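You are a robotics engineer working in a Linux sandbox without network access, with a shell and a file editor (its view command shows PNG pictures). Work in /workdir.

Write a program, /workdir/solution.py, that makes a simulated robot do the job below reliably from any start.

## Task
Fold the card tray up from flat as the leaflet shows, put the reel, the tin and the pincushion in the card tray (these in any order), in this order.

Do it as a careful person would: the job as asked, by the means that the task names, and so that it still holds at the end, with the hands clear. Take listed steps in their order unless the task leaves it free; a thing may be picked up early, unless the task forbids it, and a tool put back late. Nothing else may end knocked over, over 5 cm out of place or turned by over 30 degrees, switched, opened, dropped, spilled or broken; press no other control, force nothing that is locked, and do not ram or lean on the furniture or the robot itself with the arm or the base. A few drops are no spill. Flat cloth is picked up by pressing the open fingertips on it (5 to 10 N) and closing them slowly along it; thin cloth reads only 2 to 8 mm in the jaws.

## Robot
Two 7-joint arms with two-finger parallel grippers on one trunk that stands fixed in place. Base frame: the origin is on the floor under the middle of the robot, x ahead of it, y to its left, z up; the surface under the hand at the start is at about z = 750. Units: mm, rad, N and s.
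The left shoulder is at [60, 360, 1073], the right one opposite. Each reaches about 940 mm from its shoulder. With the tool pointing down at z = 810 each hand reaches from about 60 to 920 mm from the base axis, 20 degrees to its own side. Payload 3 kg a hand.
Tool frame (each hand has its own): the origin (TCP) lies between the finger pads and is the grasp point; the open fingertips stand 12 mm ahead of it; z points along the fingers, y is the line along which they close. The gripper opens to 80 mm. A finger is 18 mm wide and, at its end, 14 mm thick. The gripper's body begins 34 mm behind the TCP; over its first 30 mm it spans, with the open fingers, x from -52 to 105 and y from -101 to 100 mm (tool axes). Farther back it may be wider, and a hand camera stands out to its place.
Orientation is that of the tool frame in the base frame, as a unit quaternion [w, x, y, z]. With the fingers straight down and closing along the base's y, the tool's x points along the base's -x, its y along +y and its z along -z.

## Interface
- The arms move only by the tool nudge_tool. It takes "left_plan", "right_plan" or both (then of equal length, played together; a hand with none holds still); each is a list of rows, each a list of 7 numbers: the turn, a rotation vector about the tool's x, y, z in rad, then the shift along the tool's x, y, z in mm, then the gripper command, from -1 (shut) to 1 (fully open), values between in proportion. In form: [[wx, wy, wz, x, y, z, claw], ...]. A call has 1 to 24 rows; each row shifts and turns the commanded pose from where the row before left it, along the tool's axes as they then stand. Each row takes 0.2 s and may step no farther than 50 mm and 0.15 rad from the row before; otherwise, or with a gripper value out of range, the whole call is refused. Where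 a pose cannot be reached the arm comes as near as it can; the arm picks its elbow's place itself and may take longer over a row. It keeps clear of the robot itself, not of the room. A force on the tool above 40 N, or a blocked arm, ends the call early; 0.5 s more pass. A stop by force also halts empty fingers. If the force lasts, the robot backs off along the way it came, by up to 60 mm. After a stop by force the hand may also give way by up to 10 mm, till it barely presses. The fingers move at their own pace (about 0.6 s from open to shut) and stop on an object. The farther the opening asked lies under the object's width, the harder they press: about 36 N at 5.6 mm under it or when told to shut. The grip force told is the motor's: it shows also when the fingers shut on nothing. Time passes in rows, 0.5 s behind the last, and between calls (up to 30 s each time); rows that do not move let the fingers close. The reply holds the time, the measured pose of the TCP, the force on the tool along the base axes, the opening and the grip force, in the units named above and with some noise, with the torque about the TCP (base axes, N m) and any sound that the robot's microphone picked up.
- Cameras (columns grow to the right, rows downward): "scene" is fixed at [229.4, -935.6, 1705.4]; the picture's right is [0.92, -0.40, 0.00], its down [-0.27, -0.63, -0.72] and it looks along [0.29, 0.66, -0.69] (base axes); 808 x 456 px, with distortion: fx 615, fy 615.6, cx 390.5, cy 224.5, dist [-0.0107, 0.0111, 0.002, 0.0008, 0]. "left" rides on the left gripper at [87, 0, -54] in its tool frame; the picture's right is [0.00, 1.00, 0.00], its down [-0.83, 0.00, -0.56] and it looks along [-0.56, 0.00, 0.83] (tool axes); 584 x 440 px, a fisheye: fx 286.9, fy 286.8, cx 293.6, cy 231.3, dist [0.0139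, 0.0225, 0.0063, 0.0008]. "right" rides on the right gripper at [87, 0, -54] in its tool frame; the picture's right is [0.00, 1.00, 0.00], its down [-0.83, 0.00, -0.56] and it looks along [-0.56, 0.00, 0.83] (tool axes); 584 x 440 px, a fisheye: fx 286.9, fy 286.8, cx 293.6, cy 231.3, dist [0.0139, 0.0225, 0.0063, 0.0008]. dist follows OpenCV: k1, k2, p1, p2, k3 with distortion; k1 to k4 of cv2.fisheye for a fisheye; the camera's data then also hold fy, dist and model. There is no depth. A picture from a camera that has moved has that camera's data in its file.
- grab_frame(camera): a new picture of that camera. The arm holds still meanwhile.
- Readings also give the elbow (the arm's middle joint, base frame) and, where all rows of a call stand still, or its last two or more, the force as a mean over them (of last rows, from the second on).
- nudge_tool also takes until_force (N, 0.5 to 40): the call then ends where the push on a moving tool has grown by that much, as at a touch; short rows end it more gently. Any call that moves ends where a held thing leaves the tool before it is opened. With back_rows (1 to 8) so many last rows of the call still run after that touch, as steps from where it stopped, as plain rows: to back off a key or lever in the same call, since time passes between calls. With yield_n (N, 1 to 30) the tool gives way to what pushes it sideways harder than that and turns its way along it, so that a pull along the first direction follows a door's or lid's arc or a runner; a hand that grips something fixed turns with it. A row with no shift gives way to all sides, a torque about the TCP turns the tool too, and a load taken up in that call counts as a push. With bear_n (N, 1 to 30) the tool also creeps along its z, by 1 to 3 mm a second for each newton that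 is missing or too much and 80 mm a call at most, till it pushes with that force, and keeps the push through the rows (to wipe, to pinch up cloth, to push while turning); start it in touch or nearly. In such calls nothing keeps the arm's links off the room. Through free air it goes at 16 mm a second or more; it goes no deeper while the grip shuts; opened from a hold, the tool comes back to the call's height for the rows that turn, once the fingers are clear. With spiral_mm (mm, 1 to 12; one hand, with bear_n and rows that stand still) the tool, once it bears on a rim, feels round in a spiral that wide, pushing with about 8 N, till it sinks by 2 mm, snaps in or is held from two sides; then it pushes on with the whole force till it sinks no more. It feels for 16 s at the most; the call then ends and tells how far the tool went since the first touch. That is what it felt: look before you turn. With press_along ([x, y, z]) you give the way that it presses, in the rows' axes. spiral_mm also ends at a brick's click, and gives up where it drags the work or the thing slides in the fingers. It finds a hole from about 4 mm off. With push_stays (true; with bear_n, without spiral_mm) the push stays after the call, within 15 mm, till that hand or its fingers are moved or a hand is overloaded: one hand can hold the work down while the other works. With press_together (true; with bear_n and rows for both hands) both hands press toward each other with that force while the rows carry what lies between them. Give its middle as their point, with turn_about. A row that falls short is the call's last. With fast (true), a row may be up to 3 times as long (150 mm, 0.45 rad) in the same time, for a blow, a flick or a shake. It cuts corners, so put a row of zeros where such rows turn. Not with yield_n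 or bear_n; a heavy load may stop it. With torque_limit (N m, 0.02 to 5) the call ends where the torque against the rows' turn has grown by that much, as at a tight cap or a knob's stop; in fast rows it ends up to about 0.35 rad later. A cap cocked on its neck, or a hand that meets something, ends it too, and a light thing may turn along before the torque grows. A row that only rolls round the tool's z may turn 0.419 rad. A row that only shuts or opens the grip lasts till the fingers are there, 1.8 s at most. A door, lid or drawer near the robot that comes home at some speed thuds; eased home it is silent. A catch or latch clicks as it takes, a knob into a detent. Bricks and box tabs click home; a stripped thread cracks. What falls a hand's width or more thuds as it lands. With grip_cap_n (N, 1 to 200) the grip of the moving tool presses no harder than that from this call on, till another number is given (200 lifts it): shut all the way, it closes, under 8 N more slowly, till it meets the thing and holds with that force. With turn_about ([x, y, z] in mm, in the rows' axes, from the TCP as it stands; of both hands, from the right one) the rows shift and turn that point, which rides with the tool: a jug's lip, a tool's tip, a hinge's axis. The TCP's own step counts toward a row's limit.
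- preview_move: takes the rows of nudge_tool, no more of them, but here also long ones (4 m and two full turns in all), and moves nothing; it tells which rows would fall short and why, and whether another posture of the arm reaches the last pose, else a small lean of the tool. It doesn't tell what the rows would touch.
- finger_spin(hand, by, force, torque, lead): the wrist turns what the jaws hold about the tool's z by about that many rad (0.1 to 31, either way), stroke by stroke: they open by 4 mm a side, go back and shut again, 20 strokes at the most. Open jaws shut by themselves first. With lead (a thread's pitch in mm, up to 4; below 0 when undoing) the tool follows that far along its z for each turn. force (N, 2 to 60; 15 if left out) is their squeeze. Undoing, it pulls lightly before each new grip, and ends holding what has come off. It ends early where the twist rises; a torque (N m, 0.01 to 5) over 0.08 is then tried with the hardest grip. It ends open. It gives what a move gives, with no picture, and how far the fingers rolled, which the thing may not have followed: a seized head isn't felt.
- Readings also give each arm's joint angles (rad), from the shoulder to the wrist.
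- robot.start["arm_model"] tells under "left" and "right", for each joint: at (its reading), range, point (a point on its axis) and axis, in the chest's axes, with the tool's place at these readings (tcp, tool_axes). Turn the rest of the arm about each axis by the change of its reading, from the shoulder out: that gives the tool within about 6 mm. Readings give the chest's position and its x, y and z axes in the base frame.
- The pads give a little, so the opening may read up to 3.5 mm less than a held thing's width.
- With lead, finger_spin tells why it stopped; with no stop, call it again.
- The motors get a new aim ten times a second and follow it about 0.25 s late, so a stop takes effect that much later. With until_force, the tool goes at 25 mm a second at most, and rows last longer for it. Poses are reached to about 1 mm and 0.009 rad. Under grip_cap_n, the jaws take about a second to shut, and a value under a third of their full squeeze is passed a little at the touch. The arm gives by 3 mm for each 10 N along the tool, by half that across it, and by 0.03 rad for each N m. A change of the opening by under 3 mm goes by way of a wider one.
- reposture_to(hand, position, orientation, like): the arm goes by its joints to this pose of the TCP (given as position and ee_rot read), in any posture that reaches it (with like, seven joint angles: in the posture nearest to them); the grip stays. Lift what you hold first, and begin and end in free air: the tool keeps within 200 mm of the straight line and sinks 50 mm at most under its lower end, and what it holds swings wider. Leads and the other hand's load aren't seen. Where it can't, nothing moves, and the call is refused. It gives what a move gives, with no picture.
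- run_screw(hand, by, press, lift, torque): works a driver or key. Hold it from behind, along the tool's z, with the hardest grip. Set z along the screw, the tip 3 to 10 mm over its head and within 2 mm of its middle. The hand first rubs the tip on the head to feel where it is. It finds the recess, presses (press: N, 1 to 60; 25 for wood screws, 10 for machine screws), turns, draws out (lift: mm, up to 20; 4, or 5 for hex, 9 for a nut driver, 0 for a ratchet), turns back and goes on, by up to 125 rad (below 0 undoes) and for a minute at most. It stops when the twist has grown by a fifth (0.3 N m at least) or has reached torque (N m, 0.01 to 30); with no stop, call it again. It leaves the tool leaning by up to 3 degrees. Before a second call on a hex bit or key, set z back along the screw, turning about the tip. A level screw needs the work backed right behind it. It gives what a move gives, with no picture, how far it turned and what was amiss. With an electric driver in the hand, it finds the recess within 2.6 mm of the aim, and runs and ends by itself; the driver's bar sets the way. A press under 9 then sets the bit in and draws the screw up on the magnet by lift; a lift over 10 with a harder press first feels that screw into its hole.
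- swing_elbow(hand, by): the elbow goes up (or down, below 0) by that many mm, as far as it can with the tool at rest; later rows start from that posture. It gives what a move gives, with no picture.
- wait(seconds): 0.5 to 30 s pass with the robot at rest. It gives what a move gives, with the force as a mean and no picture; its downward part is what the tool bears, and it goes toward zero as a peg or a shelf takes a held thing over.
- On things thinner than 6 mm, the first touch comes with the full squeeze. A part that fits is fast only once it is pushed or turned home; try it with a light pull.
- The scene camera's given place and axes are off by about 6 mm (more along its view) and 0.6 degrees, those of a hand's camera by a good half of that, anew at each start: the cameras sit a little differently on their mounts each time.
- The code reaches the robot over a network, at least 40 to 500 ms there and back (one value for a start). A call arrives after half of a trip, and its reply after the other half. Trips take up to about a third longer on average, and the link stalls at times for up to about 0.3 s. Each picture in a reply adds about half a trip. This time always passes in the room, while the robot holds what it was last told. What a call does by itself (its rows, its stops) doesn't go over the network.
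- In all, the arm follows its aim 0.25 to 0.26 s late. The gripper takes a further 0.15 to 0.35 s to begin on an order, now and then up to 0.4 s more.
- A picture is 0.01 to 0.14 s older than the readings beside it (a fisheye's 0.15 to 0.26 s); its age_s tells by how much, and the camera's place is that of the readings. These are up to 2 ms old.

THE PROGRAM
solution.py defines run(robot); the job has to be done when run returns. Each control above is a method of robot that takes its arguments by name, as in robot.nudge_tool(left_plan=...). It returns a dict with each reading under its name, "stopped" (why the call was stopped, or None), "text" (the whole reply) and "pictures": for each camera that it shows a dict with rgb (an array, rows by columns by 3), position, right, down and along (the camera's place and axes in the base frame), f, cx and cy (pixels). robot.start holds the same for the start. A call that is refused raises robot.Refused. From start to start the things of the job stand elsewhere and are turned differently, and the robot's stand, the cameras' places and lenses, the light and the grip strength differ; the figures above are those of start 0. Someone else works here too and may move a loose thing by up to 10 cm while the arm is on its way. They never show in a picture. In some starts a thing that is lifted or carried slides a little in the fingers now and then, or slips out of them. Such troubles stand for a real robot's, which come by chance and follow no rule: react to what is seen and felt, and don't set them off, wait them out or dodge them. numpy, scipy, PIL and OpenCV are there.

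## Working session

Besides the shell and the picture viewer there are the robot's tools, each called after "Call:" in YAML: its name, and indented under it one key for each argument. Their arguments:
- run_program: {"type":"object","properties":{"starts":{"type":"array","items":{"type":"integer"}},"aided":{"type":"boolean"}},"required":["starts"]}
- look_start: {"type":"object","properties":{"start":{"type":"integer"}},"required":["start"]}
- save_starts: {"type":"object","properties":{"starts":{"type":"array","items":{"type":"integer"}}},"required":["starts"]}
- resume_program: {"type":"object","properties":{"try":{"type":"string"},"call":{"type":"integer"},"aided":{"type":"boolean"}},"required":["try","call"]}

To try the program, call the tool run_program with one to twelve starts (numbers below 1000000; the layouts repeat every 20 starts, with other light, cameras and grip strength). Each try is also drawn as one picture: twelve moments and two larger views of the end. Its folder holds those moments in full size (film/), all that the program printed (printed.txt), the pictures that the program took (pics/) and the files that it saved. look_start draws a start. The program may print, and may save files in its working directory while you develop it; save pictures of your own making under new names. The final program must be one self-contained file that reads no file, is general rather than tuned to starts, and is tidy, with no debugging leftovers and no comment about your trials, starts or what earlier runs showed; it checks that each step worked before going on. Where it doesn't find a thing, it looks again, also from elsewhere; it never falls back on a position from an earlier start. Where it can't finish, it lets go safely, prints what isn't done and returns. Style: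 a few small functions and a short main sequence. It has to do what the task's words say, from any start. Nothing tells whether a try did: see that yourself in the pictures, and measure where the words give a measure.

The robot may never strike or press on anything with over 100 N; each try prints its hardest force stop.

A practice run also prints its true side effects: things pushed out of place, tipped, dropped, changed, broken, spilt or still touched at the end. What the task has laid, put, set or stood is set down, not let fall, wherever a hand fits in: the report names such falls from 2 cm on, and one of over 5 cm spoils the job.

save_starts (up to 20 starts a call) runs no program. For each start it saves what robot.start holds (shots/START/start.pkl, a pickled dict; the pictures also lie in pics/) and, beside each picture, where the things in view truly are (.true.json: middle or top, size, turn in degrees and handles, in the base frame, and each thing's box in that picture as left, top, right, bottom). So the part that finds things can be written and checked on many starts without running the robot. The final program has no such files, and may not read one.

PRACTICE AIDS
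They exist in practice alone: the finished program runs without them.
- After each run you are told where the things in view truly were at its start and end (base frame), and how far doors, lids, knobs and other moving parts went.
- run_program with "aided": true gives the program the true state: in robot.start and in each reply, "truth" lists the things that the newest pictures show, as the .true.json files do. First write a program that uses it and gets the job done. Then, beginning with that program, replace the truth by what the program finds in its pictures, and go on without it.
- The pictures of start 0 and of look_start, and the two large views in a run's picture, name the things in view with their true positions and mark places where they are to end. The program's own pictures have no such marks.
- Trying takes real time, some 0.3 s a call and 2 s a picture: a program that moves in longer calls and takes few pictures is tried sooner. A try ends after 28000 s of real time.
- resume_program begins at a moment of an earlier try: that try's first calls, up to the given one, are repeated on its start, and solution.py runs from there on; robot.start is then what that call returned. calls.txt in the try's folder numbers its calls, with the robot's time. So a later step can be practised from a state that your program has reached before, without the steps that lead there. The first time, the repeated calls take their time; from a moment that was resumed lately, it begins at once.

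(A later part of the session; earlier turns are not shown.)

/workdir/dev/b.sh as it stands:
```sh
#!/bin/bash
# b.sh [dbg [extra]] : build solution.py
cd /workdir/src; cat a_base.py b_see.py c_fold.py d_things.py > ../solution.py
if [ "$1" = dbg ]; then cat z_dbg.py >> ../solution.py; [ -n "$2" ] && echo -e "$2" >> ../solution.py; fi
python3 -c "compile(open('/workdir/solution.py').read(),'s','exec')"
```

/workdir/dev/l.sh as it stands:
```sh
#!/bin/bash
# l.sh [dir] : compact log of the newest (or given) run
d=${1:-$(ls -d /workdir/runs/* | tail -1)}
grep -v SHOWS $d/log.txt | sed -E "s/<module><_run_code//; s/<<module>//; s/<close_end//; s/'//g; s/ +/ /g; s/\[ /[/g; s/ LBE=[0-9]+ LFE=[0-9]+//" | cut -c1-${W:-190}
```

```bash
cd /workdir; W=230 dev/l.sh runs/092_start47 | grep -E "tuck|press_home|TROUBLE|====="
```

```text
===== get_bearings [] t 0.0 {}
===== slide_blank [] t 21.3 {reel: array([562., -273.]), tin: array([671., -260.]), pincushion: array([728., 391.])} [605. -45.] 125
===== set_aside [reel] t 23.3 {reel: array([562., -273.]), tin: array([672. , -257.5]), pincushion: array([728., 391.])}
===== set_aside [tin] t 46.8 {reel: array([495.3, -355.3]), tin: array([672. , -257.5]), pincushion: array([728., 391.])}
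===== crease_walls [] t 102.2 {reel: array([495.3, -355.3]), tin: array([644.5, -355.5]), pincushion: array([728., 391.])}
===== crease_walls [] t 139.8 {reel: array([495.3, -355.3]), tin: array([644.5, -355.5]), pincushion: array([728., 391.])}
===== bend_wall [right] t 172.7 {reel: array([495.3, -355.3]), tin: array([644.5, -355.5]), pincushion: array([728., 391.])}
===== bend_wall [left] t 208.9 {reel: array([495.3, -355.3]), tin: array([644.5, -355.5]), pincushion: array([728., 391.])}
===== fold_ears [right] t 245.4 {reel: array([495.3, -355.3]), tin: array([644.5, -355.5]), pincushion: array([728., 391.])}
===== fold_ears [left] t 300.6 {reel: array([495.3, -355.3]), tin: array([644.5, -355.5]), pincushion: array([728., 391.])}
===== close_end [right] t 353.9 {reel: array([495.3, -355.3]), tin: array([644.5, -355.5]), pincushion: array([728., 391.])}
237 tuck_flap l p[102.5 -1.8 68.4] F[0.4 1.2 8. ] w45.8 g0 | r* p[-95.2 -0.6 63.8] F[-0.2 1.5 0.8] w43.1 g2 
238 tuck_flap l p[102.6 -1.9 68.4] F[-0.4 0.7 8.5] w45.8 g0 | r* p[-97. 0. 54.6] F[-0.8 -0. 1. ] w35.6 g2 
239 tuck_flap l p[102.3 -1.8 68.4] F[0.1 0.8 8.1] w45.9 g0 | r* p[-99.1 0.4 47.4] F[1.8 -1.2 0.2] w24.4 g1 
240 tuck_flap l p[102.6 -1.9 68.3] F[-0.4 0.2 8. ] w45.8 g0 | r* p[-97.3 -0.4 32.4] F[3.1 -0.3 2.9] w27.0 g1 
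241 tuck_flap l p[102.5 -1.7 68.3] F[0.1 0.2 8.1] w45.9 g0 | r* p[-105.1 0.1 31.6] F[-0.7 -1.2 1.6] w13.6 g13 
242 press_home l p[102.6 -1.6 68.2] F[-1. 0.4 7.3] w45.8 g0 | r* p[-104.1 0.2 31.4] F[2.1 1.1 2.5] w18.0 g1 
243 press_home l p[102.7 -1.7 68.1] F[-0.5 0.3 8.6] w45.7 g0 | r* p[-105.9 0.2 31.3] F[-2.6 -1.4 2.2] w12.1 g10 
244 press_home {bear_n: 15} l p[102.8 -1.8 68.1] F[0.3 -0.3 7.7] w45.7 g0 | r* p[-106.4 -0.3 30.2] F[-0.4 4.1 13.6] w11.2 g8 
245 press_home {bear_n: 30} l p[103.3 -2.1 68.4] F[1.1 -1.9 9.4] w46.1 g0 | r* p[-106.6 -0.7 29.8] F[1.8 12.3 30.1] w10.8 g7 
246 press_home {bear_n: 2} l p[103.2 -2.1 68.4] F[2.1 0.5 9.8] w46.1 g0 | r* p[-105.9 0.5 30.6] F[-0.2 1. 1.4] w12.5 g1 [stopped in row 5 (right hand): the held thing left the tool; the commanded pose is now the measured one]
247 press_home {bear_n: 2} l p[103. -2.1 68.4] F[0.4 -1.5 8.4] w46.1 g0 | r* p[-106.3 -1. 29.7] F[1.5 7.4 16.5] w10.6 g5 
248 press_home l p[103.2 -2.1 68.3] F[0. 0.2 7.6] w46.1 g0 | r* p[-106.8 -1.2 30.3] F[-0.3 1.5 3.3] w14.2 g0 
249 press_home l p[103. -2.1 68.3] F[1.2 -0.9 9.2] w45.6 g0 | r* p[-106.7 -1.3 30. ] F[-0.6 -0.1 2.2] w10.0 g6 
250 press_home {bear_n: 15} l p[103. -2.1 68.3] F[1.3 -1.4 7.7] w45.6 g0 | r* p[-106.9 -1.7 29.9] F[0.4 5.4 15.1] w9.5 g6 
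251 press_home {bear_n: 30} l p[102.9 -2. 68.4] F[-0.5 -2.5 7.2] w45.6 g0 | r* p[-107.6 -2.4 27.4] F[2.3 10.9 28.3] w9.6 g5 [heard: click, click]
252 press_home {bear_n: 2} l p[103.3 -2.1 68.3] F[0. -0.4 7.9] w46.0 g0 | r* p[-107.2 -1.7 27.8] F[-2.6 -1.2 4.4] w9.4 g5 
===== pull_tray [right] t 451.5 {reel: array([495.3, -355.3]), tin: array([644.5, -355.5]), pincushion: array([728., 391.])}
===== close_end [left] t 471.8 {reel: array([495.3, -355.3]), tin: array([644.5, -355.5]), pincushion: array([728., 391.])}
290 tuck_flap l* p[96.5 -0.9 64.5] F[0.5 -0.7 1.7] w43.1 g1 | r p[-81.2 66.3 34. ] F[-2.5 0.6 15.1] w2.6 g20 
291 tuck_flap l* p[97. -0.3 54.7] F[1.1 0. 2.2] w35.2 g1 | r p[-81.2 66.2 34. ] F[-2.2 -1.3 14.1] w2.6 g20 
292 tuck_flap l* p[100.3 -0.6 47.4] F[-3.2 0.7 2. ] w25.1 g1 | r p[-80.7 66.2 34.1] F[-1.2 0.2 13.8] w2.6 g20 
293 tuck_flap l* p[97.5 -0.4 32.1] F[-2.8 -1.5 2.5] w27.2 g1 | r p[-80.6 66.2 34. ] F[-1.2 0.9 15.2] w2.7 g20 
294 tuck_flap l* p[104.1 0.1 30.8] F[-2. 0.5 2.1] w12.7 g13 | r p[-78.7 65.7 33.7] F[3.6 0.7 12. ] w2.7 g20 
295 press_home l* p[103.8 -0.7 31.3] F[-4.8 0.6 -0.2] w17.3 g3 | r p[-78.6 65.7 33.7] F[2.9 0.2 13.3] w2.7 g20 
296 press_home l* p[104.5 -0.8 30.9] F[-0.7 0.3 -0.1] w12.2 g9 | r p[-78.5 65.6 33.7] F[3.3 -0.8 13.4] w2.7 g20 
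297 press_home {bear_n: 15} l* p[104.6 -0.8 30.4] F[5.8 0.4 14.7] w12.0 g8 | r p[-78.6 65.6 33.7] F[2.5 -1.3 14.4] w2.7 g20 
298 press_home {bear_n: 30} l* p[104.1 -0.9 29.9] F[12.4 2.8 28.5] w12.8 g10 | r p[-78.7 65.7 33.7] F[1.7 -1.8 13.9] w2.7 g20 
299 press_home {bear_n: 2} l* p[104.2 0.1 30.7] F[-2.6 -0.6 0.3] w12.2 g4 | r p[-79.1 65.9 33.6] F[1. 1.2 13.4] w2.7 g19 [stopped in row 5 (left hand): the held thing left the tool; the commanded pose is now the measured one]
300 press_home {bear_n: 2} l* p[104.2 -0.1 30.3] F[7.8 1.2 21.3] w11.6 g9 | r p[-79.1 65.9 33.6] F[1.9 0.5 14.9] w2.7 g20 
301 press_home l* p[104.3 -0.8 30.8] F[-3.1 0.1 0.2] w15.8 g1 | r p[-79.1 65.7 33.5] F[1.1 1.8 13. ] w2.7 g20 
302 press_home l* p[104.5 -0.8 30.4] F[0.3 -0.1 2.2] w10.4 g8 | r p[-79.1 65.7 33.5] F[0.9 -0.3 12.8] w2.7 g20 
303 press_home {bear_n: 15} l* p[104.5 -0.8 30.1] F[6.8 2.4 15.4] w10.4 g7 | r p[-79.1 65.7 33.5] F[1.6 1.1 15.4] w2.7 g20 
304 press_home {bear_n: 30} l* p[103.8 -0.9 29. ] F[12.1 1.2 28.9] w11.7 g10 | r p[-79.3 65.6 33.5] F[0.5 1.4 14.3] w2.7 g20 
305 press_home {bear_n: 2} l* p[104.9 -1.1 29.3] F[2.3 0.1 1.7] w9.2 g6 | r p[-79.6 65.5 33.5] F[1.1 0.7 13.8] w2.7 g20 
306 press_home l* p[104. -0.4 30. ] F[-3. 0.8 1. ] w13.7 g1 | r p[-79.6 65.4 33.4] F[1.2 0.4 13.5] w2.7 g20 
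307 press_home l* p[105. -1.1 30.1] F[-2.8 0.5 1. ] w14.6 g0 | r p[-79.7 65.5 33.4] F[1.9 0.1 12.9] w2.7 g20 
308 press_home l* p[105. -1.1 30.1] F[-0.5 0.2 3.7] w19.6 g0 | r p[-79.7 65.5 33.4] F[0.8 0.9 12.6] w2.7 g20 
309 press_home l* p[104.9 -1.1 30. ] F[-0.5 -0.5 2.2] w9.6 g2 | r p[-79.7 65.5 33.4] F[1.8 0.2 13. ] w2.7 g20 
310 press_home {bear_n: 15} l* p[104.2 -1.3 29.5] F[5.7 -0.6 15.3] w10.4 g4 | r p[-79.8 65.4 33.4] F[2.1 0.6 14.5] w2.7 g20 
311 press_home {bear_n: 30} l* p[103.7 -1.3 29. ] F[12. 2.2 30.5] w11.2 g5 | r p[-79.8 65.5 33.3] F[0.7 -0.6 13.3] w2.7 g20 
312 press_home {bear_n: 2} l* p[104.8 -1.2 29.6] F[0.6 0. 1.4] w9.2 g1 | r p[-79.9 65.5 33.3] F[2.1 0.7 12.7] w2.7 g20 [stopped in row 5 (left hand): the held thing left the tool; the commanded pose is now the measured one]
313 press_home {bear_n: 2} l* p[104.1 -1.3 29. ] F[5.2 -0.8 15.9] w10.1 g3 | r p[-79.9 65.5 33.2] F[1.5 -0.4 12.9] w2.7 g20 
314 press_home l* p[104.4 -1.1 29.8] F[-1.7 0.8 -0.6] w14.6 g0 | r p[-79.9 65.5 33.2] F[0.1 -1.4 12.1] w2.7 g20 
315 press_home l* p[104.4 -1. 29.6] F[-0.7 -0.6 2.2] w9.3 g3 | r p[-79.9 65.5 33.2] F[2.9 1.3 14.1] w2.7 g20 
316 press_home {bear_n: 15} l* p[104.2 -1.2 29.3] F[5.2 0.5 15.2] w9.8 g4 | r p[-80. 65.5 33.2] F[-0.1 -0.7 11.7] w2.7 g20 
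317 press_home {bear_n: 30} l* p[103.7 -1. 28.6] F[12. 2.2 28.7] w10.8 g4 | r p[-80.1 65.6 33.2] F[-1.6 -3.3 13.3] w2.7 g20 
318 press_home {bear_n: 2} l* p[104.6 -1.3 29.2] F[-0.6 -1.5 2.7] w9.3 g4 | r p[-80.1 65.6 33.1] F[-0.1 0.1 14.6] w2.7 g20 
319 press_home l* p[104.7 -1.3 29.5] F[-0.6 -0.9 4.2] w13.5 g1 | r p[-80.1 65.6 33.1] F[-0.9 -1.1 14.4] w2.7 g20 
320 press_home l* p[104.5 -1.3 29.6] F[-0.9 -0.8 3. ] w9.7 g0 | r p[-80.1 65.6 33.1] F[0.7 -0.2 14. ] w2.7 g20 
321 press_home {bear_n: 15} l* p[103.7 -1. 28.6] F[2.3 0.9 14.2] w10.4 g2 | r p[-80.1 65.6 33. ] F[0.1 -0.8 13.3] w2.7 g20 
322 press_home {bear_n: 30} l* p[103.3 -1. 28.6] F[12. 2.1 29.2] w11.0 g3 | r p[-80.1 65.7 33.1] F[-1.1 -1.9 13.2] w2.7 g20 
323 press_home {bear_n: 2} l* p[104.4 -1.2 29.3] F[-0.8 -0.8 1.4] w10.0 g1 | r p[-80. 66. 33.2] F[0.3 -0.5 15.1] w2.7 g20 
 TROUBLE the tabs have not clicked
348 tuck_flap l* p[95.5 0.2 63.5] F[1.3 0.2 -1.1] w42.7 g1 | r p[-78.9 65.4 34.3] F[0.9 1.1 12.8] w2.9 g20 
349 tuck_flap l* p[96.2 0.2 54.7] F[1. 0.3 0.8] w35.0 g0 | r p[-78.7 65.3 34.1] F[0.8 0.4 14.1] w2.9 g20 
350 tuck_flap l* p[100.1 0.3 47.5] F[-1.4 -0.4 -1.2] w24.7 g1 | r p[-78.2 65.1 34. ] F[2.3 1.6 14.5] w2.9 g20 
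351 tuck_flap l* p[98.1 -0.4 31.2] F[-1.7 -0.1 -0.2] w26.7 g0 | r p[-78.2 65.1 34. ] F[2.4 -0.2 12.6] w2.9 g20 
352 tuck_flap l* p[103.2 0.6 30.7] F[-1.5 0.1 -0.7] w9.0 g20 | r p[-79.5 65.8 34.2] F[0.3 1.9 12.9] w3.0 g20 
353 press_home l* p[104.3 0.5 30.6] F[-1.2 1.2 0.8] w13.4 g0 | r p[-79.5 65.6 34.2] F[-1.2 0.4 13.3] w3.0 g20 
354 press_home l* p[104.3 0.2 31.4] F[-2.4 0.2 -1.1] w10.0 g2 | r p[-79. 65.1 34.2] F[1.1 1.6 13.8] w3.0 g20 
355 press_home {bear_n: 15} l* p[103.7 -0. 29. ] F[4.3 1.5 14.8] w10.0 g3 | r p[-79. 65. 34.2] F[1.1 1.7 14.3] w3.0 g20 
356 press_home {bear_n: 30} l* p[102.7 0.2 27.3] F[8.8 1.1 29.6] w11.4 g6 | r p[-79.1 65. 34.2] F[-0.2 0.8 14.7] w3.0 g20 [heard: click, click]
357 press_home {bear_n: 2} l* p[104.5 -0. 27.5] F[-0.2 -0.4 1.1] w24.1 g0 | r p[-79.1 64.9 34.2] F[0.9 2.9 15.4] w3.0 g20 [stopped in row 5 (left hand): the held thing left the tool; the commanded pose is now the measured one]
358 press_home {bear_n: 2} l* p[103.2 -0.1 27.5] F[7.1 1.3 19.1] w10.5 g5 | r p[-79.1 64.9 34.2] F[-0.1 0.5 14. ] w3.0 g20 
===== put_in [tin] t 652.3 {reel: array([495.3, -355.3]), tin: array([644.5, -355.5]), pincushion: array([728., 391.])}
===== put_in [reel] t 686.1 {reel: array([495.3, -355.3]), tin: array([657.2, -155.9]), pincushion: array([728., 391.])}
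===== put_in [pincushion] t 718.6 {reel: array([622.2, -112.1]), tin: array([657.5, -155.8]), pincushion: array([728., 391.])}
```

View /workdir/runs/092_start45/film.png

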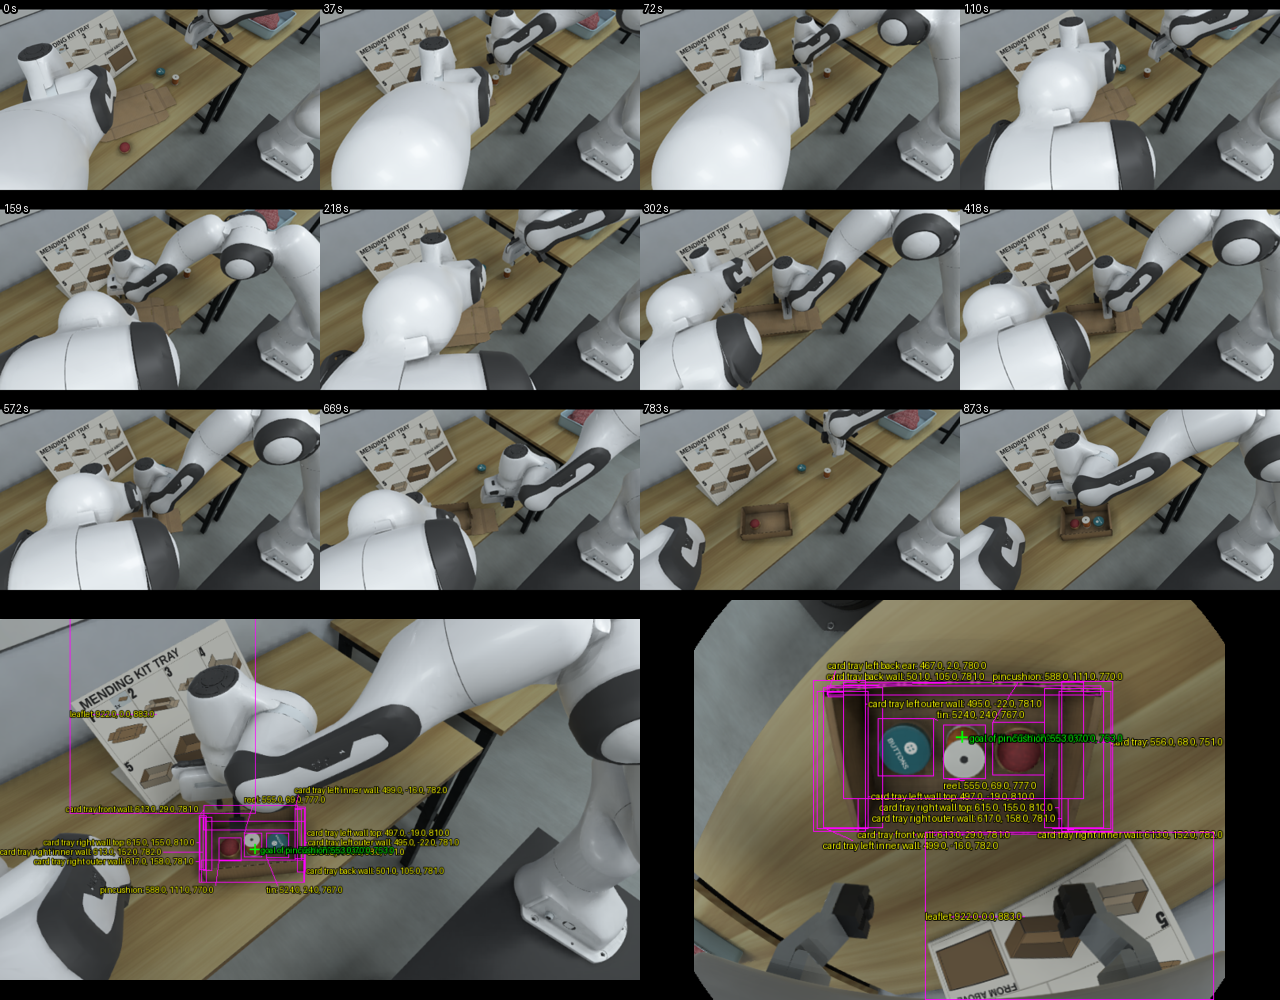

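```bash
cd /workdir; dev/b.sh; awk 'length>120{print FILENAME": "FNR}' solution.py; python3 - <<'E'
import ast,re
s=open('/workdir/solution.py').read()
t=ast.parse(s)
names=[]
for n in ast.walk(t):
    if isinstance(n,(ast.FunctionDef,ast.ClassDef)): names.append(n.name)
for n in t.body:
    if isinstance(n,ast.Assign):
        for x in ast.walk(n.targets[0]):
            if isinstance(x,ast.Name): names.append(x.id)
    if isinstance(n,(ast.Import,ast.ImportFrom)):
        names+= [a.asname or a.name for a in n.names]
print([n for n in names if len(re.findall(r'\b'+n+r'\b',s))<2])
print(len(s.splitlines()), sum(isinstance(n,ast.FunctionDef) for n in ast.walk(t)))
print(sorted([(n.end_lineno-n.lineno+1,n.name) for n in ast.walk(t) if isinstance(n,ast.FunctionDef)])[-8:])
E
python3 -m pyflakes solution.py 2>&1 | head; grep -nE "open\(|truth|start [0-9]|trial|debug|imwrite" solution.py
```

```text
['run']
1195 136
[(19, 'carry'), (20, 'raise_flap'), (23, 'fold_ears'), (23, 'send'), (23, 'slide_blank'), (25, 'crease_walls'), (26, 'draw_walls_in'), (38, 'bend_wall')]
python3.13: No module named pyflakes
```

Call:
run_program:
  starts: [52,53,54,55,56,57,58,59,60,61,66,70]

```text
start 52: the program ran to its end; ended at 717 s after 380 calls; force stops 1, the hardest at 40 N; side effects: none; picture: runs/093_start52/film.png
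truly, at the start (base frame, mm): card tray middle [468.0, -32.0, 751.0], turned -118.0 degrees; reel middle [388.0, -329.0, 774.0], turned 157.0 degrees; card tray inside top [472.0, -34.0, 753.0], turned -118.0 degrees; tin middle [591.0, -314.0, 764.0], turned -74.0 degrees; pincushion middle [503.0, 308.0, 767.0], turned 132.0 degrees; card tray left outer wall middle [533.0, 89.0, 751.0], turned to 0.0 degrees (shut 90.0, open 0.0); card tray left wall top middle [548.0, 118.0, 751.0], turned to 0.0 degrees (shut 90.0, open 0.0); card tray left inner wall middle [563.0, 146.0, 751.0], turned to 0.0 degrees (shut 90.0, open 0.0); card tray left front ear middle [448.0, 131.0, 751.0], turned to 0.0 degrees (shut 90.0, open 0.0); card tray left back ear middle [615.0, 43.0, 751.0], turned to 0.0 degrees (shut 90.0, open 0.0); leaflet middle [755.0, 86.0, 883.0], turned -90.0 degrees; card tray front wall middle [384.0, 12.0, 751.0], turned to 0.0 degrees (shut 90.0, open 0.0); card tray back wall middle [553.0, -77.0, 751.0], turned to 0.0 degrees (shut 90.0, open 0.0); card tray right back ear middle [489.0, -195.0, 751.0], turned to 0.0 degrees (shut 90.0, open 0.0); card tray right inner wall middle [374.0, -211.0, 751.0], turned to 0.0 degrees (shut 90.0, open 0.0); card tray right wall top middle [389.0, -183.0, 751.0], turned to 0.0 degrees (shut 90.0, open 0.0)
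truly, at the end (base frame, mm): card tray middle [455.0, 136.0, 751.0], turned -124.0 degrees; reel middle [456.0, 127.0, 777.0], turned 155.0 degrees; card tray inside top [458.0, 134.0, 753.0], turned -124.0 degrees; tin middle [425.0, 80.0, 767.0], turned -77.0 degrees; pincushion middle [485.0, 179.0, 770.0], turned 129.0 degrees; card tray right wall top middle [397.0, 48.0, 810.0], turned to 81.6 degrees (shut 90.0, open 0.0); card tray left wall top middle [513.0, 223.0, 810.0], turned to 80.8 degrees (shut 90.0, open 0.0); card tray back wall middle [513.0, 98.0, 781.0], turned to 84.8 degrees (shut 90.0, open 0.0); card tray front wall middle [399.0, 173.0, 781.0], turned to 89.4 degrees (shut 90.0, open 0.0); card tray right inner wall middle [399.0, 51.0, 782.0], turned to 97.6 degrees (shut 90.0, open 0.0); card tray left inner wall middle [511.0, 220.0, 782.0], turned to 98.4 degrees (shut 90.0, open 0.0); card tray right outer wall middle [395.0, 45.0, 781.0], turned to 89.6 degrees (shut 90.0, open 0.0); card tray right front ear middle [366.0, 69.0, 780.0], turned to 89.6 degrees (shut 90.0, open 0.0); card tray left outer wall middle [515.0, 226.0, 781.0], turned to 89.6 degrees (shut 90.0, open 0.0); card tray left front ear middle [482.0, 244.0, 780.0], turned to 89.6 degrees (shut 90.0, open 0.0); leaflet middle [755.0, 86.0, 883.0], turned -90.0 degrees
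truly, parts that move: card tray left outer wall turns from 90 (shut) to 0 (open) degrees: 0 at the start, -0.1 to 90.5 on the way, 89.6 at the end; card tray left wall top turns from 90 (shut) to 0 (open) degrees: 0 at the start, 0 to 82.4 on the way, 80.8 at the end; card tray left inner wall turns from 90 (shut) to 0 (open) degrees: 0 at the start, 0 to 136.9 on the way, 98.4 at the end; card tray left front ear turns from 90 (shut) to 0 (open) degrees: 0 at the start, -5.8 to 156.5 on the way, 89.6 at the end; card tray left back ear turns from 90 (shut) to 0 (open) degrees: 0 at the start, -8.4 to 163.4 on the way, 89.5 at the end; card tray front wall turns from 90 (shut) to 0 (open) degrees: 0 at the start, 0 to 139.7 on the way, 89.4 at the end; card tray back wall turns from 90 (shut) to 0 (open) degrees: 0 at the start, 0 to 141.2 on the way, 84.8 at the end; card tray right back ear turns from 90 (shut) to 0 (open) degrees: 0 at the start, -8.4 to 155.6 on the way, 89.5 at the end
The tray is folded and the three things are in it.

start 53: the program ran to its end; ended at 624 s after 333 calls; force stops 1, the hardest at 40 N; side effects: none; picture: runs/093_start53/film.png
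truly, at the start (base frame, mm): card tray middle [444.0, 48.0, 751.0], turned 64.0 degrees; reel middle [675.0, -218.0, 774.0], turned 3.0 degrees; card tray inside top [441.0, 50.0, 753.0], turned 64.0 degrees; tin middle [483.0, -351.0, 764.0], turned -84.0 degrees; pincushion middle [602.0, 391.0, 767.0], turned 97.0 degrees; card tray right inner wall middle [533.0, 229.0, 751.0], turned to 0.0 degrees (shut 90.0, open 0.0); card tray right wall top middle [519.0, 201.0, 751.0], turned to 0.0 degrees (shut 90.0, open 0.0); card tray right outer wall middle [505.0, 171.0, 751.0], turned to 0.0 degrees (shut 90.0, open 0.0); card tray right back ear middle [419.0, 210.0, 751.0], turned to 0.0 degrees (shut 90.0, open 0.0); card tray left front ear middle [470.0, -114.0, 751.0], turned to 0.0 degrees (shut 90.0, open 0.0); card tray right front ear middle [588.0, 128.0, 751.0], turned to 0.0 degrees (shut 90.0, open 0.0); leaflet middle [771.0, 93.0, 883.0], turned -91.0 degrees; card tray left inner wall middle [356.0, -133.0, 751.0], turned to 0.0 degrees (shut 90.0, open 0.0); card tray front wall middle [530.0, 6.0, 751.0], turned to 0.0 degrees (shut 90.0, open 0.0); card tray left wall top middle [370.0, -105.0, 751.0], turned to 0.0 degrees (shut 90.0, open 0.0); card tray back wall middle [358.0, 90.0, 751.0], turned to 0.0 degrees (shut 90.0, open 0.0)
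truly, at the end (base frame, mm): card tray middle [471.0, 130.0, 751.0], turned 49.0 degrees; reel middle [470.0, 132.0, 777.0], turned 2.0 degrees; card tray inside top [468.0, 133.0, 753.0], turned 49.0 degrees; tin middle [434.0, 89.0, 767.0], turned -85.0 degrees; pincushion middle [506.0, 171.0, 770.0], turned 85.0 degrees; card tray right wall top middle [540.0, 210.0, 810.0], turned to 79.2 degrees (shut 90.0, open 0.0); card tray left wall top middle [402.0, 51.0, 810.0], turned to 80.1 degrees (shut 90.0, open 0.0); card tray back wall middle [421.0, 174.0, 781.0], turned to 90.0 degrees (shut 90.0, open 0.0); card tray front wall middle [523.0, 85.0, 781.0], turned to 84.7 degrees (shut 90.0, open 0.0); card tray right inner wall middle [538.0, 207.0, 782.0], turned to 99.9 degrees (shut 90.0, open 0.0); card tray left inner wall middle [404.0, 54.0, 782.0], turned to 99.0 degrees (shut 90.0, open 0.0); card tray right outer wall middle [542.0, 212.0, 781.0], turned to 89.6 degrees (shut 90.0, open 0.0); card tray left outer wall middle [399.0, 49.0, 781.0], turned to 89.6 degrees (shut 90.0, open 0.0); card tray right front ear middle [570.0, 184.0, 782.0], turned to 89.5 degrees (shut 90.0, open 0.0); card tray left front ear middle [431.0, 25.0, 782.0], turned to 89.5 degrees (shut 90.0, open 0.0); leaflet middle [771.0, 93.0, 883.0], turned -91.0 degrees
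truly, parts that move: card tray right inner wall turns from 90 (shut) to 0 (open) degrees: 0 at the start, 0 to 137.6 on the way, 99.9 at the end; card tray right wall top turns from 90 (shut) to 0 (open) degrees: 0 at the start, 0 to 80.8 on the way, 79.2 at the end; card tray right outer wall turns from 90 (shut) to 0 (open) degrees: 0 at the start, -0.1 to 90.5 on the way, 89.6 at the end; card tray right back ear turns from 90 (shut) to 0 (open) degrees: 0 at the start, -10.1 to 157.6 on the way, 89.6 at the end; card tray left front ear turns from 90 (shut) to 0 (open) degrees: 0 at the start, -4.6 to 153 on the way, 89.5 at the end; card tray right front ear turns from 90 (shut) to 0 (open) degrees: 0 at the start, -4.6 to 161.6 on the way, 89.5 at the end; card tray left inner wall turns from 90 (shut) to 0 (open) degrees: 0 at the start, 0 to 132.7 on the way, 99 at the end; card tray front wall turns from 90 (shut) to 0 (open) degrees: 0 at the start, 0 to 138.9 on the way, 84.7 at the end
The tray is folded and the three things are in it.

start 54: the program ran to its end; ended at 657 s after 368 calls; force stops 3, the hardest at 40 N; side effects: none; picture: runs/093_start54/film.png
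truly, at the start (base frame, mm): card tray middle [574.0, -32.0, 751.0], turned 134.0 degrees; reel middle [596.0, -257.0, 774.0], turned -111.0 degrees; card tray inside top [571.0, -34.0, 753.0], turned 134.0 degrees; tin middle [501.0, -312.0, 764.0], turned -100.0 degrees; pincushion middle [547.0, 385.0, 767.0], turned 36.0 degrees; card tray right front ear middle [547.0, 131.0, 751.0], turned to 0.0 degrees (shut 90.0, open 0.0); card tray left back ear middle [601.0, -194.0, 751.0], turned to 0.0 degrees (shut 90.0, open 0.0); card tray back wall middle [506.0, -99.0, 751.0], turned to 0.0 degrees (shut 90.0, open 0.0); card tray front wall middle [642.0, 35.0, 751.0], turned to 0.0 degrees (shut 90.0, open 0.0); card tray right outer wall middle [477.0, 66.0, 751.0], turned to 0.0 degrees (shut 90.0, open 0.0); card tray right wall top middle [455.0, 90.0, 751.0], turned to 0.0 degrees (shut 90.0, open 0.0); card tray right inner wall middle [432.0, 112.0, 751.0], turned to 0.0 degrees (shut 90.0, open 0.0); card tray left outer wall middle [670.0, -130.0, 751.0], turned to 0.0 degrees (shut 90.0, open 0.0); card tray left wall top middle [693.0, -153.0, 751.0], turned to 0.0 degrees (shut 90.0, open 0.0); card tray left inner wall middle [715.0, -176.0, 751.0], turned to 0.0 degrees (shut 90.0, open 0.0); card tray right back ear middle [412.0, -2.0, 751.0], turned to 0.0 degrees (shut 90.0, open 0.0)
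truly, at the end (base frame, mm): card tray middle [569.0, -93.0, 751.0], turned 129.0 degrees; reel middle [565.0, -92.0, 777.0], turned -112.0 degrees; card tray inside top [566.0, -95.0, 753.0], turned 129.0 degrees; tin middle [604.0, -137.0, 767.0], turned -100.0 degrees; pincushion middle [533.0, -52.0, 770.0], turned 34.0 degrees; card tray left wall top middle [636.0, -174.0, 810.0], turned to 82.7 degrees (shut 90.0, open 0.0); card tray right wall top middle [503.0, -11.0, 810.0], turned to 79.7 degrees (shut 90.0, open 0.0); card tray back wall middle [518.0, -135.0, 781.0], turned to 89.9 degrees (shut 90.0, open 0.0); card tray front wall middle [622.0, -49.0, 781.0], turned to 85.8 degrees (shut 90.0, open 0.0); card tray left inner wall middle [633.0, -171.0, 782.0], turned to 96.6 degrees (shut 90.0, open 0.0); card tray right inner wall middle [505.0, -14.0, 782.0], turned to 99.5 degrees (shut 90.0, open 0.0); card tray left outer wall middle [638.0, -177.0, 781.0], turned to 89.5 degrees (shut 90.0, open 0.0); card tray right outer wall middle [501.0, -9.0, 781.0], turned to 89.6 degrees (shut 90.0, open 0.0); leaflet middle [968.0, 31.0, 883.0], turned -89.0 degrees
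truly, parts that move: card tray right front ear turns from 90 (shut) to 0 (open) degrees: 0 at the start, -3.1 to 152.6 on the way, 89.6 at the end; card tray left back ear turns from 90 (shut) to 0 (open) degrees: 0 at the start, -6.8 to 159.7 on the way, 89.6 at the end; card tray back wall turns from 90 (shut) to 0 (open) degrees: 0 at the start, -0.1 to 140.5 on the way, 89.9 at the end; card tray front wall turns from 90 (shut) to 0 (open) degrees: 0 at the start, 0 to 137.8 on the way, 85.8 at the end; card tray right outer wall turns from 90 (shut) to 0 (open) degrees: 0 at the start, -0.1 to 90.5 on the way, 89.6 at the end; card tray right wall top turns from 90 (shut) to 0 (open) degrees: 0 at the start, 0 to 81.2 on the way, 79.7 at the end; card tray right inner wall turns from 90 (shut) to 0 (open) degrees: 0 at the start, 0 to 136.9 on the way, 99.5 at the end; card tray left outer wall turns from 90 (shut) to 0 (open) degrees: 0 at the start, -0.1 to 90.5 on the way, 89.5 at the end
The tray is folded and the three things are in it.

start 55: the program ran to its end; ended at 683 s after 389 calls; force stops 0; side effects: none; picture: runs/093_start55/film.png
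truly, at the start (base frame, mm): card tray middle [634.0, 183.0, 751.0], turned 132.0 degrees; reel middle [585.0, -284.0, 774.0], turned 46.0 degrees; card tray inside top [631.0, 180.0, 753.0], turned 132.0 degrees; tin middle [647.0, -110.0, 764.0], turned -26.0 degrees; pincushion middle [734.0, 382.0, 767.0], turned 94.0 degrees; card tray right inner wall middle [499.0, 332.0, 751.0], turned to 0.0 degrees (shut 90.0, open 0.0); card tray left back ear middle [655.0, 20.0, 751.0], turned to 0.0 degrees (shut 90.0, open 0.0); card tray right wall top middle [520.0, 309.0, 751.0], turned to 0.0 degrees (shut 90.0, open 0.0); card tray right outer wall middle [542.0, 285.0, 751.0], turned to 0.0 degrees (shut 90.0, open 0.0); card tray right back ear middle [474.0, 219.0, 751.0], turned to 0.0 degrees (shut 90.0, open 0.0); card tray right front ear middle [614.0, 346.0, 751.0], turned to 0.0 degrees (shut 90.0, open 0.0); card tray left inner wall middle [770.0, 33.0, 751.0], turned to 0.0 degrees (shut 90.0, open 0.0); card tray left wall top middle [748.0, 57.0, 751.0], turned to 0.0 degrees (shut 90.0, open 0.0); card tray left outer wall middle [727.0, 81.0, 751.0], turned to 0.0 degrees (shut 90.0, open 0.0); card tray back wall middle [563.0, 119.0, 751.0], turned to 0.0 degrees (shut 90.0, open 0.0); card tray front wall middle [705.0, 247.0, 751.0], turned to 0.0 degrees (shut 90.0, open 0.0)
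truly, at the end (base frame, mm): card tray middle [617.0, -95.0, 751.0], turned 127.0 degrees; reel middle [616.0, -96.0, 777.0], turned 44.0 degrees; card tray inside top [614.0, -97.0, 753.0], turned 127.0 degrees; tin middle [650.0, -141.0, 767.0], turned -28.0 degrees; pincushion middle [582.0, -50.0, 770.0], turned 91.0 degrees; card tray left wall top middle [681.0, -178.0, 810.0], turned to 79.7 degrees (shut 90.0, open 0.0); card tray right wall top middle [553.0, -11.0, 810.0], turned to 83.3 degrees (shut 90.0, open 0.0); card tray back wall middle [564.0, -136.0, 781.0], turned to 89.5 degrees (shut 90.0, open 0.0); card tray front wall middle [671.0, -53.0, 781.0], turned to 86.3 degrees (shut 90.0, open 0.0); card tray left inner wall middle [679.0, -175.0, 782.0], turned to 99.5 degrees (shut 90.0, open 0.0); card tray right inner wall middle [555.0, -14.0, 782.0], turned to 95.9 degrees (shut 90.0, open 0.0); card tray left outer wall middle [683.0, -181.0, 781.0], turned to 89.6 degrees (shut 90.0, open 0.0); card tray right outer wall middle [551.0, -9.0, 781.0], turned to 89.5 degrees (shut 90.0, open 0.0); card tray left back ear middle [652.0, -201.0, 779.0], turned to 89.6 degrees (shut 90.0, open 0.0); card tray right back ear middle [524.0, -34.0, 779.0], turned to 89.6 degrees (shut 90.0, open 0.0)
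truly, parts that move: card tray right inner wall turns from 90 (shut) to 0 (open) degrees: 0 at the start, 0 to 135.4 on the way, 95.9 at the end; card tray left back ear turns from 90 (shut) to 0 (open) degrees: 0 at the start, -5.5 to 157.5 on the way, 89.6 at the end; card tray right wall top turns from 90 (shut) to 0 (open) degrees: 0 at the start, 0 to 84.6 on the way, 83.3 at the end; card tray right outer wall turns from 90 (shut) to 0 (open) degrees: 0 at the start, 0 to 90.5 on the way, 89.5 at the end; card tray right back ear turns from 90 (shut) to 0 (open) degrees: 0 at the start, -5.6 to 165 on the way, 89.6 at the end; card tray right front ear turns from 90 (shut) to 0 (open) degrees: 0 at the start, -5.8 to 154.3 on the way, 89.5 at the end; card tray left inner wall turns from 90 (shut) to 0 (open) degrees: 0 at the start, 0 to 134 on the way, 99.5 at the end; card tray left wall top turns from 90 (shut) to 0 (open) degrees: 0 at the start, 0 to 81.4 on the way, 79.7 at the end
The tray is folded and the three things are in it.

start 56: the program ran to its end; ended at 853 s after 438 calls; force stops 1, the hardest at 40 N; side effects: none; picture: runs/093_start56/film.png
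truly, at the start (base frame, mm): card tray middle [733.0, -23.0, 751.0], turned 97.0 degrees; reel middle [639.0, -372.0, 774.0], turned 175.0 degrees; card tray inside top [729.0, -24.0, 753.0], turned 97.0 degrees; tin middle [745.0, -346.0, 764.0], turned -84.0 degrees; pincushion middle [851.0, 274.0, 767.0], turned 144.0 degrees; card tray right back ear middle [623.0, 99.0, 751.0], turned to 0.0 degrees (shut 90.0, open 0.0); card tray right wall top middle [712.0, 145.0, 751.0], turned to 0.0 degrees (shut 90.0, open 0.0); card tray right inner wall middle [709.0, 177.0, 751.0], turned to 0.0 degrees (shut 90.0, open 0.0); card tray right outer wall middle [716.0, 113.0, 751.0], turned to 0.0 degrees (shut 90.0, open 0.0); card tray back wall middle [638.0, -35.0, 751.0], turned to 0.0 degrees (shut 90.0, open 0.0); card tray right front ear middle [810.0, 122.0, 751.0], turned to 0.0 degrees (shut 90.0, open 0.0); card tray left back ear middle [656.0, -169.0, 751.0], turned to 0.0 degrees (shut 90.0, open 0.0); card tray left inner wall middle [758.0, -224.0, 751.0], turned to 0.0 degrees (shut 90.0, open 0.0); card tray left wall top middle [754.0, -192.0, 751.0], turned to 0.0 degrees (shut 90.0, open 0.0); card tray left outer wall middle [750.0, -160.0, 751.0], turned to 0.0 degrees (shut 90.0, open 0.0); card tray front wall middle [828.0, -12.0, 751.0], turned to 0.0 degrees (shut 90.0, open 0.0)
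truly, at the end (base frame, mm): card tray middle [658.0, -110.0, 751.0], turned 127.0 degrees; reel middle [657.0, -110.0, 777.0], turned 171.0 degrees; card tray inside top [655.0, -112.0, 753.0], turned 127.0 degrees; tin middle [691.0, -154.0, 767.0], turned -98.0 degrees; pincushion middle [624.0, -70.0, 770.0], turned 142.0 degrees; card tray left wall top middle [722.0, -194.0, 810.0], turned to 83.9 degrees (shut 90.0, open 0.0); card tray right wall top middle [595.0, -26.0, 810.0], turned to 86.4 degrees (shut 90.0, open 0.0); card tray back wall middle [605.0, -150.0, 781.0], turned to 89.6 degrees (shut 90.0, open 0.0); card tray front wall middle [713.0, -68.0, 781.0], turned to 85.9 degrees (shut 90.0, open 0.0); card tray left inner wall middle [719.0, -191.0, 782.0], turned to 95.3 degrees (shut 90.0, open 0.0); card tray right inner wall middle [597.0, -29.0, 781.0], turned to 92.9 degrees (shut 90.0, open 0.0); card tray left outer wall middle [724.0, -196.0, 781.0], turned to 89.5 degrees (shut 90.0, open 0.0); card tray right outer wall middle [593.0, -23.0, 781.0], turned to 89.5 degrees (shut 90.0, open 0.0); leaflet middle [971.0, -180.0, 883.0], turned -92.0 degrees
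truly, parts that move: card tray right back ear turns from 90 (shut) to 0 (open) degrees: 0 at the start, -4.6 to 163.9 on the way, 89.6 at the end; card tray right wall top turns from 90 (shut) to 0 (open) degrees: 0 at the start, 0 to 87.4 on the way, 86.4 at the end; card tray right inner wall turns from 90 (shut) to 0 (open) degrees: 0 at the start, 0 to 132.9 on the way, 92.9 at the end; card tray right outer wall turns from 90 (shut) to 0 (open) degrees: 0 at the start, 0 to 90.5 on the way, 89.5 at the end; card tray back wall turns from 90 (shut) to 0 (open) degrees: 0 at the start, 0 to 138.9 on the way, 89.6 at the end; card tray right front ear turns from 90 (shut) to 0 (open) degrees: 0 at the start, -6.8 to 156.3 on the way, 89.5 at the end; card tray left back ear turns from 90 (shut) to 0 (open) degrees: 0 at the start, -4.6 to 158.5 on the way, 89.6 at the end; card tray left inner wall turns from 90 (shut) to 0 (open) degrees: 0 at the start, 0 to 138.1 on the way, 95.3 at the end
close_end: the tabs have not clicked
The tray is folded and the three things are in it.

start 57: the program ran to its end; ended at 618 s after 352 calls; force stops 1, the hardest at 40 N; side effects: none; picture: runs/093_start57/film.png
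truly, at the start (base frame, mm): card tray middle [645.0, 57.0, 751.0], turned -120.0 degrees; reel middle [532.0, -352.0, 774.0], turned -112.0 degrees; card tray inside top [649.0, 55.0, 753.0], turned -120.0 degrees; tin middle [587.0, -228.0, 764.0], turned -112.0 degrees; pincushion middle [585.0, 376.0, 767.0], turned 46.0 degrees; card tray left front ear middle [631.0, 220.0, 751.0], turned to 0.0 degrees (shut 90.0, open 0.0); card tray right inner wall middle [544.0, -118.0, 751.0], turned to 0.0 degrees (shut 90.0, open 0.0); card tray left wall top middle [731.0, 203.0, 751.0], turned to 0.0 degrees (shut 90.0, open 0.0); card tray left inner wall middle [747.0, 231.0, 751.0], turned to 0.0 degrees (shut 90.0, open 0.0); card tray left outer wall middle [714.0, 175.0, 751.0], turned to 0.0 degrees (shut 90.0, open 0.0); card tray right wall top middle [560.0, -90.0, 751.0], turned to 0.0 degrees (shut 90.0, open 0.0); card tray front wall middle [562.0, 105.0, 751.0], turned to 0.0 degrees (shut 90.0, open 0.0); card tray right back ear middle [659.0, -107.0, 751.0], turned to 0.0 degrees (shut 90.0, open 0.0); card tray right outer wall middle [576.0, -62.0, 751.0], turned to 0.0 degrees (shut 90.0, open 0.0); card tray left back ear middle [794.0, 126.0, 751.0], turned to 0.0 degrees (shut 90.0, open 0.0); card tray right front ear middle [496.0, -12.0, 751.0], turned to 0.0 degrees (shut 90.0, open 0.0)
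truly, at the end (base frame, mm): card tray middle [572.0, 95.0, 751.0], turned -128.0 degrees; reel middle [570.0, 105.0, 777.0], turned -110.0 degrees; card tray inside top [575.0, 92.0, 753.0], turned -128.0 degrees; tin middle [535.0, 59.0, 767.0], turned -110.0 degrees; pincushion middle [605.0, 138.0, 770.0], turned 47.0 degrees; card tray left wall top middle [637.0, 177.0, 810.0], turned to 79.2 degrees (shut 90.0, open 0.0); card tray right wall top middle [507.0, 12.0, 810.0], turned to 89.0 degrees (shut 90.0, open 0.0); card tray front wall middle [520.0, 136.0, 781.0], turned to 89.6 degrees (shut 90.0, open 0.0); card tray back wall middle [626.0, 52.0, 781.0], turned to 84.9 degrees (shut 90.0, open 0.0); card tray left inner wall middle [635.0, 174.0, 782.0], turned to 100.0 degrees (shut 90.0, open 0.0); card tray left outer wall middle [639.0, 180.0, 781.0], turned to 89.6 degrees (shut 90.0, open 0.0); card tray right inner wall middle [509.0, 15.0, 781.0], turned to 90.3 degrees (shut 90.0, open 0.0); card tray left front ear middle [608.0, 200.0, 779.0], turned to 89.6 degrees (shut 90.0, open 0.0); card tray right outer wall middle [505.0, 10.0, 781.0], turned to 89.5 degrees (shut 90.0, open 0.0); card tray right front ear middle [478.0, 35.0, 779.0], turned to 89.6 degrees (shut 90.0, open 0.0); leaflet middle [927.0, 45.0, 883.0], turned -97.0 degrees
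truly, parts that move: card tray left front ear turns from 90 (shut) to 0 (open) degrees: 0 at the start, -6.2 to 156.9 on the way, 89.6 at the end; card tray right inner wall turns from 90 (shut) to 0 (open) degrees: 0 at the start, 0 to 134.3 on the way, 90.3 at the end; card tray left wall top turns from 90 (shut) to 0 (open) degrees: 0 at the start, 0 to 80.7 on the way, 79.2 at the end; card tray left inner wall turns from 90 (shut) to 0 (open) degrees: 0 at the start, 0 to 131.6 on the way, 100 at the end; card tray left outer wall turns from 90 (shut) to 0 (open) degrees: 0 at the start, -0.1 to 90.5 on the way, 89.6 at the end; card tray right wall top turns from 90 (shut) to 0 (open) degrees: 0 at the start, 0 to 90.2 on the way, 89 at the end; card tray front wall turns from 90 (shut) to 0 (open) degrees: 0 at the start, 0 to 140.2 on the way, 89.6 at the end; card tray right back ear turns from 90 (shut) to 0 (open) degrees: 0 at the start, -6.7 to 154.2 on the way, 89.5 at the end
The tray is folded and the three things are in it.

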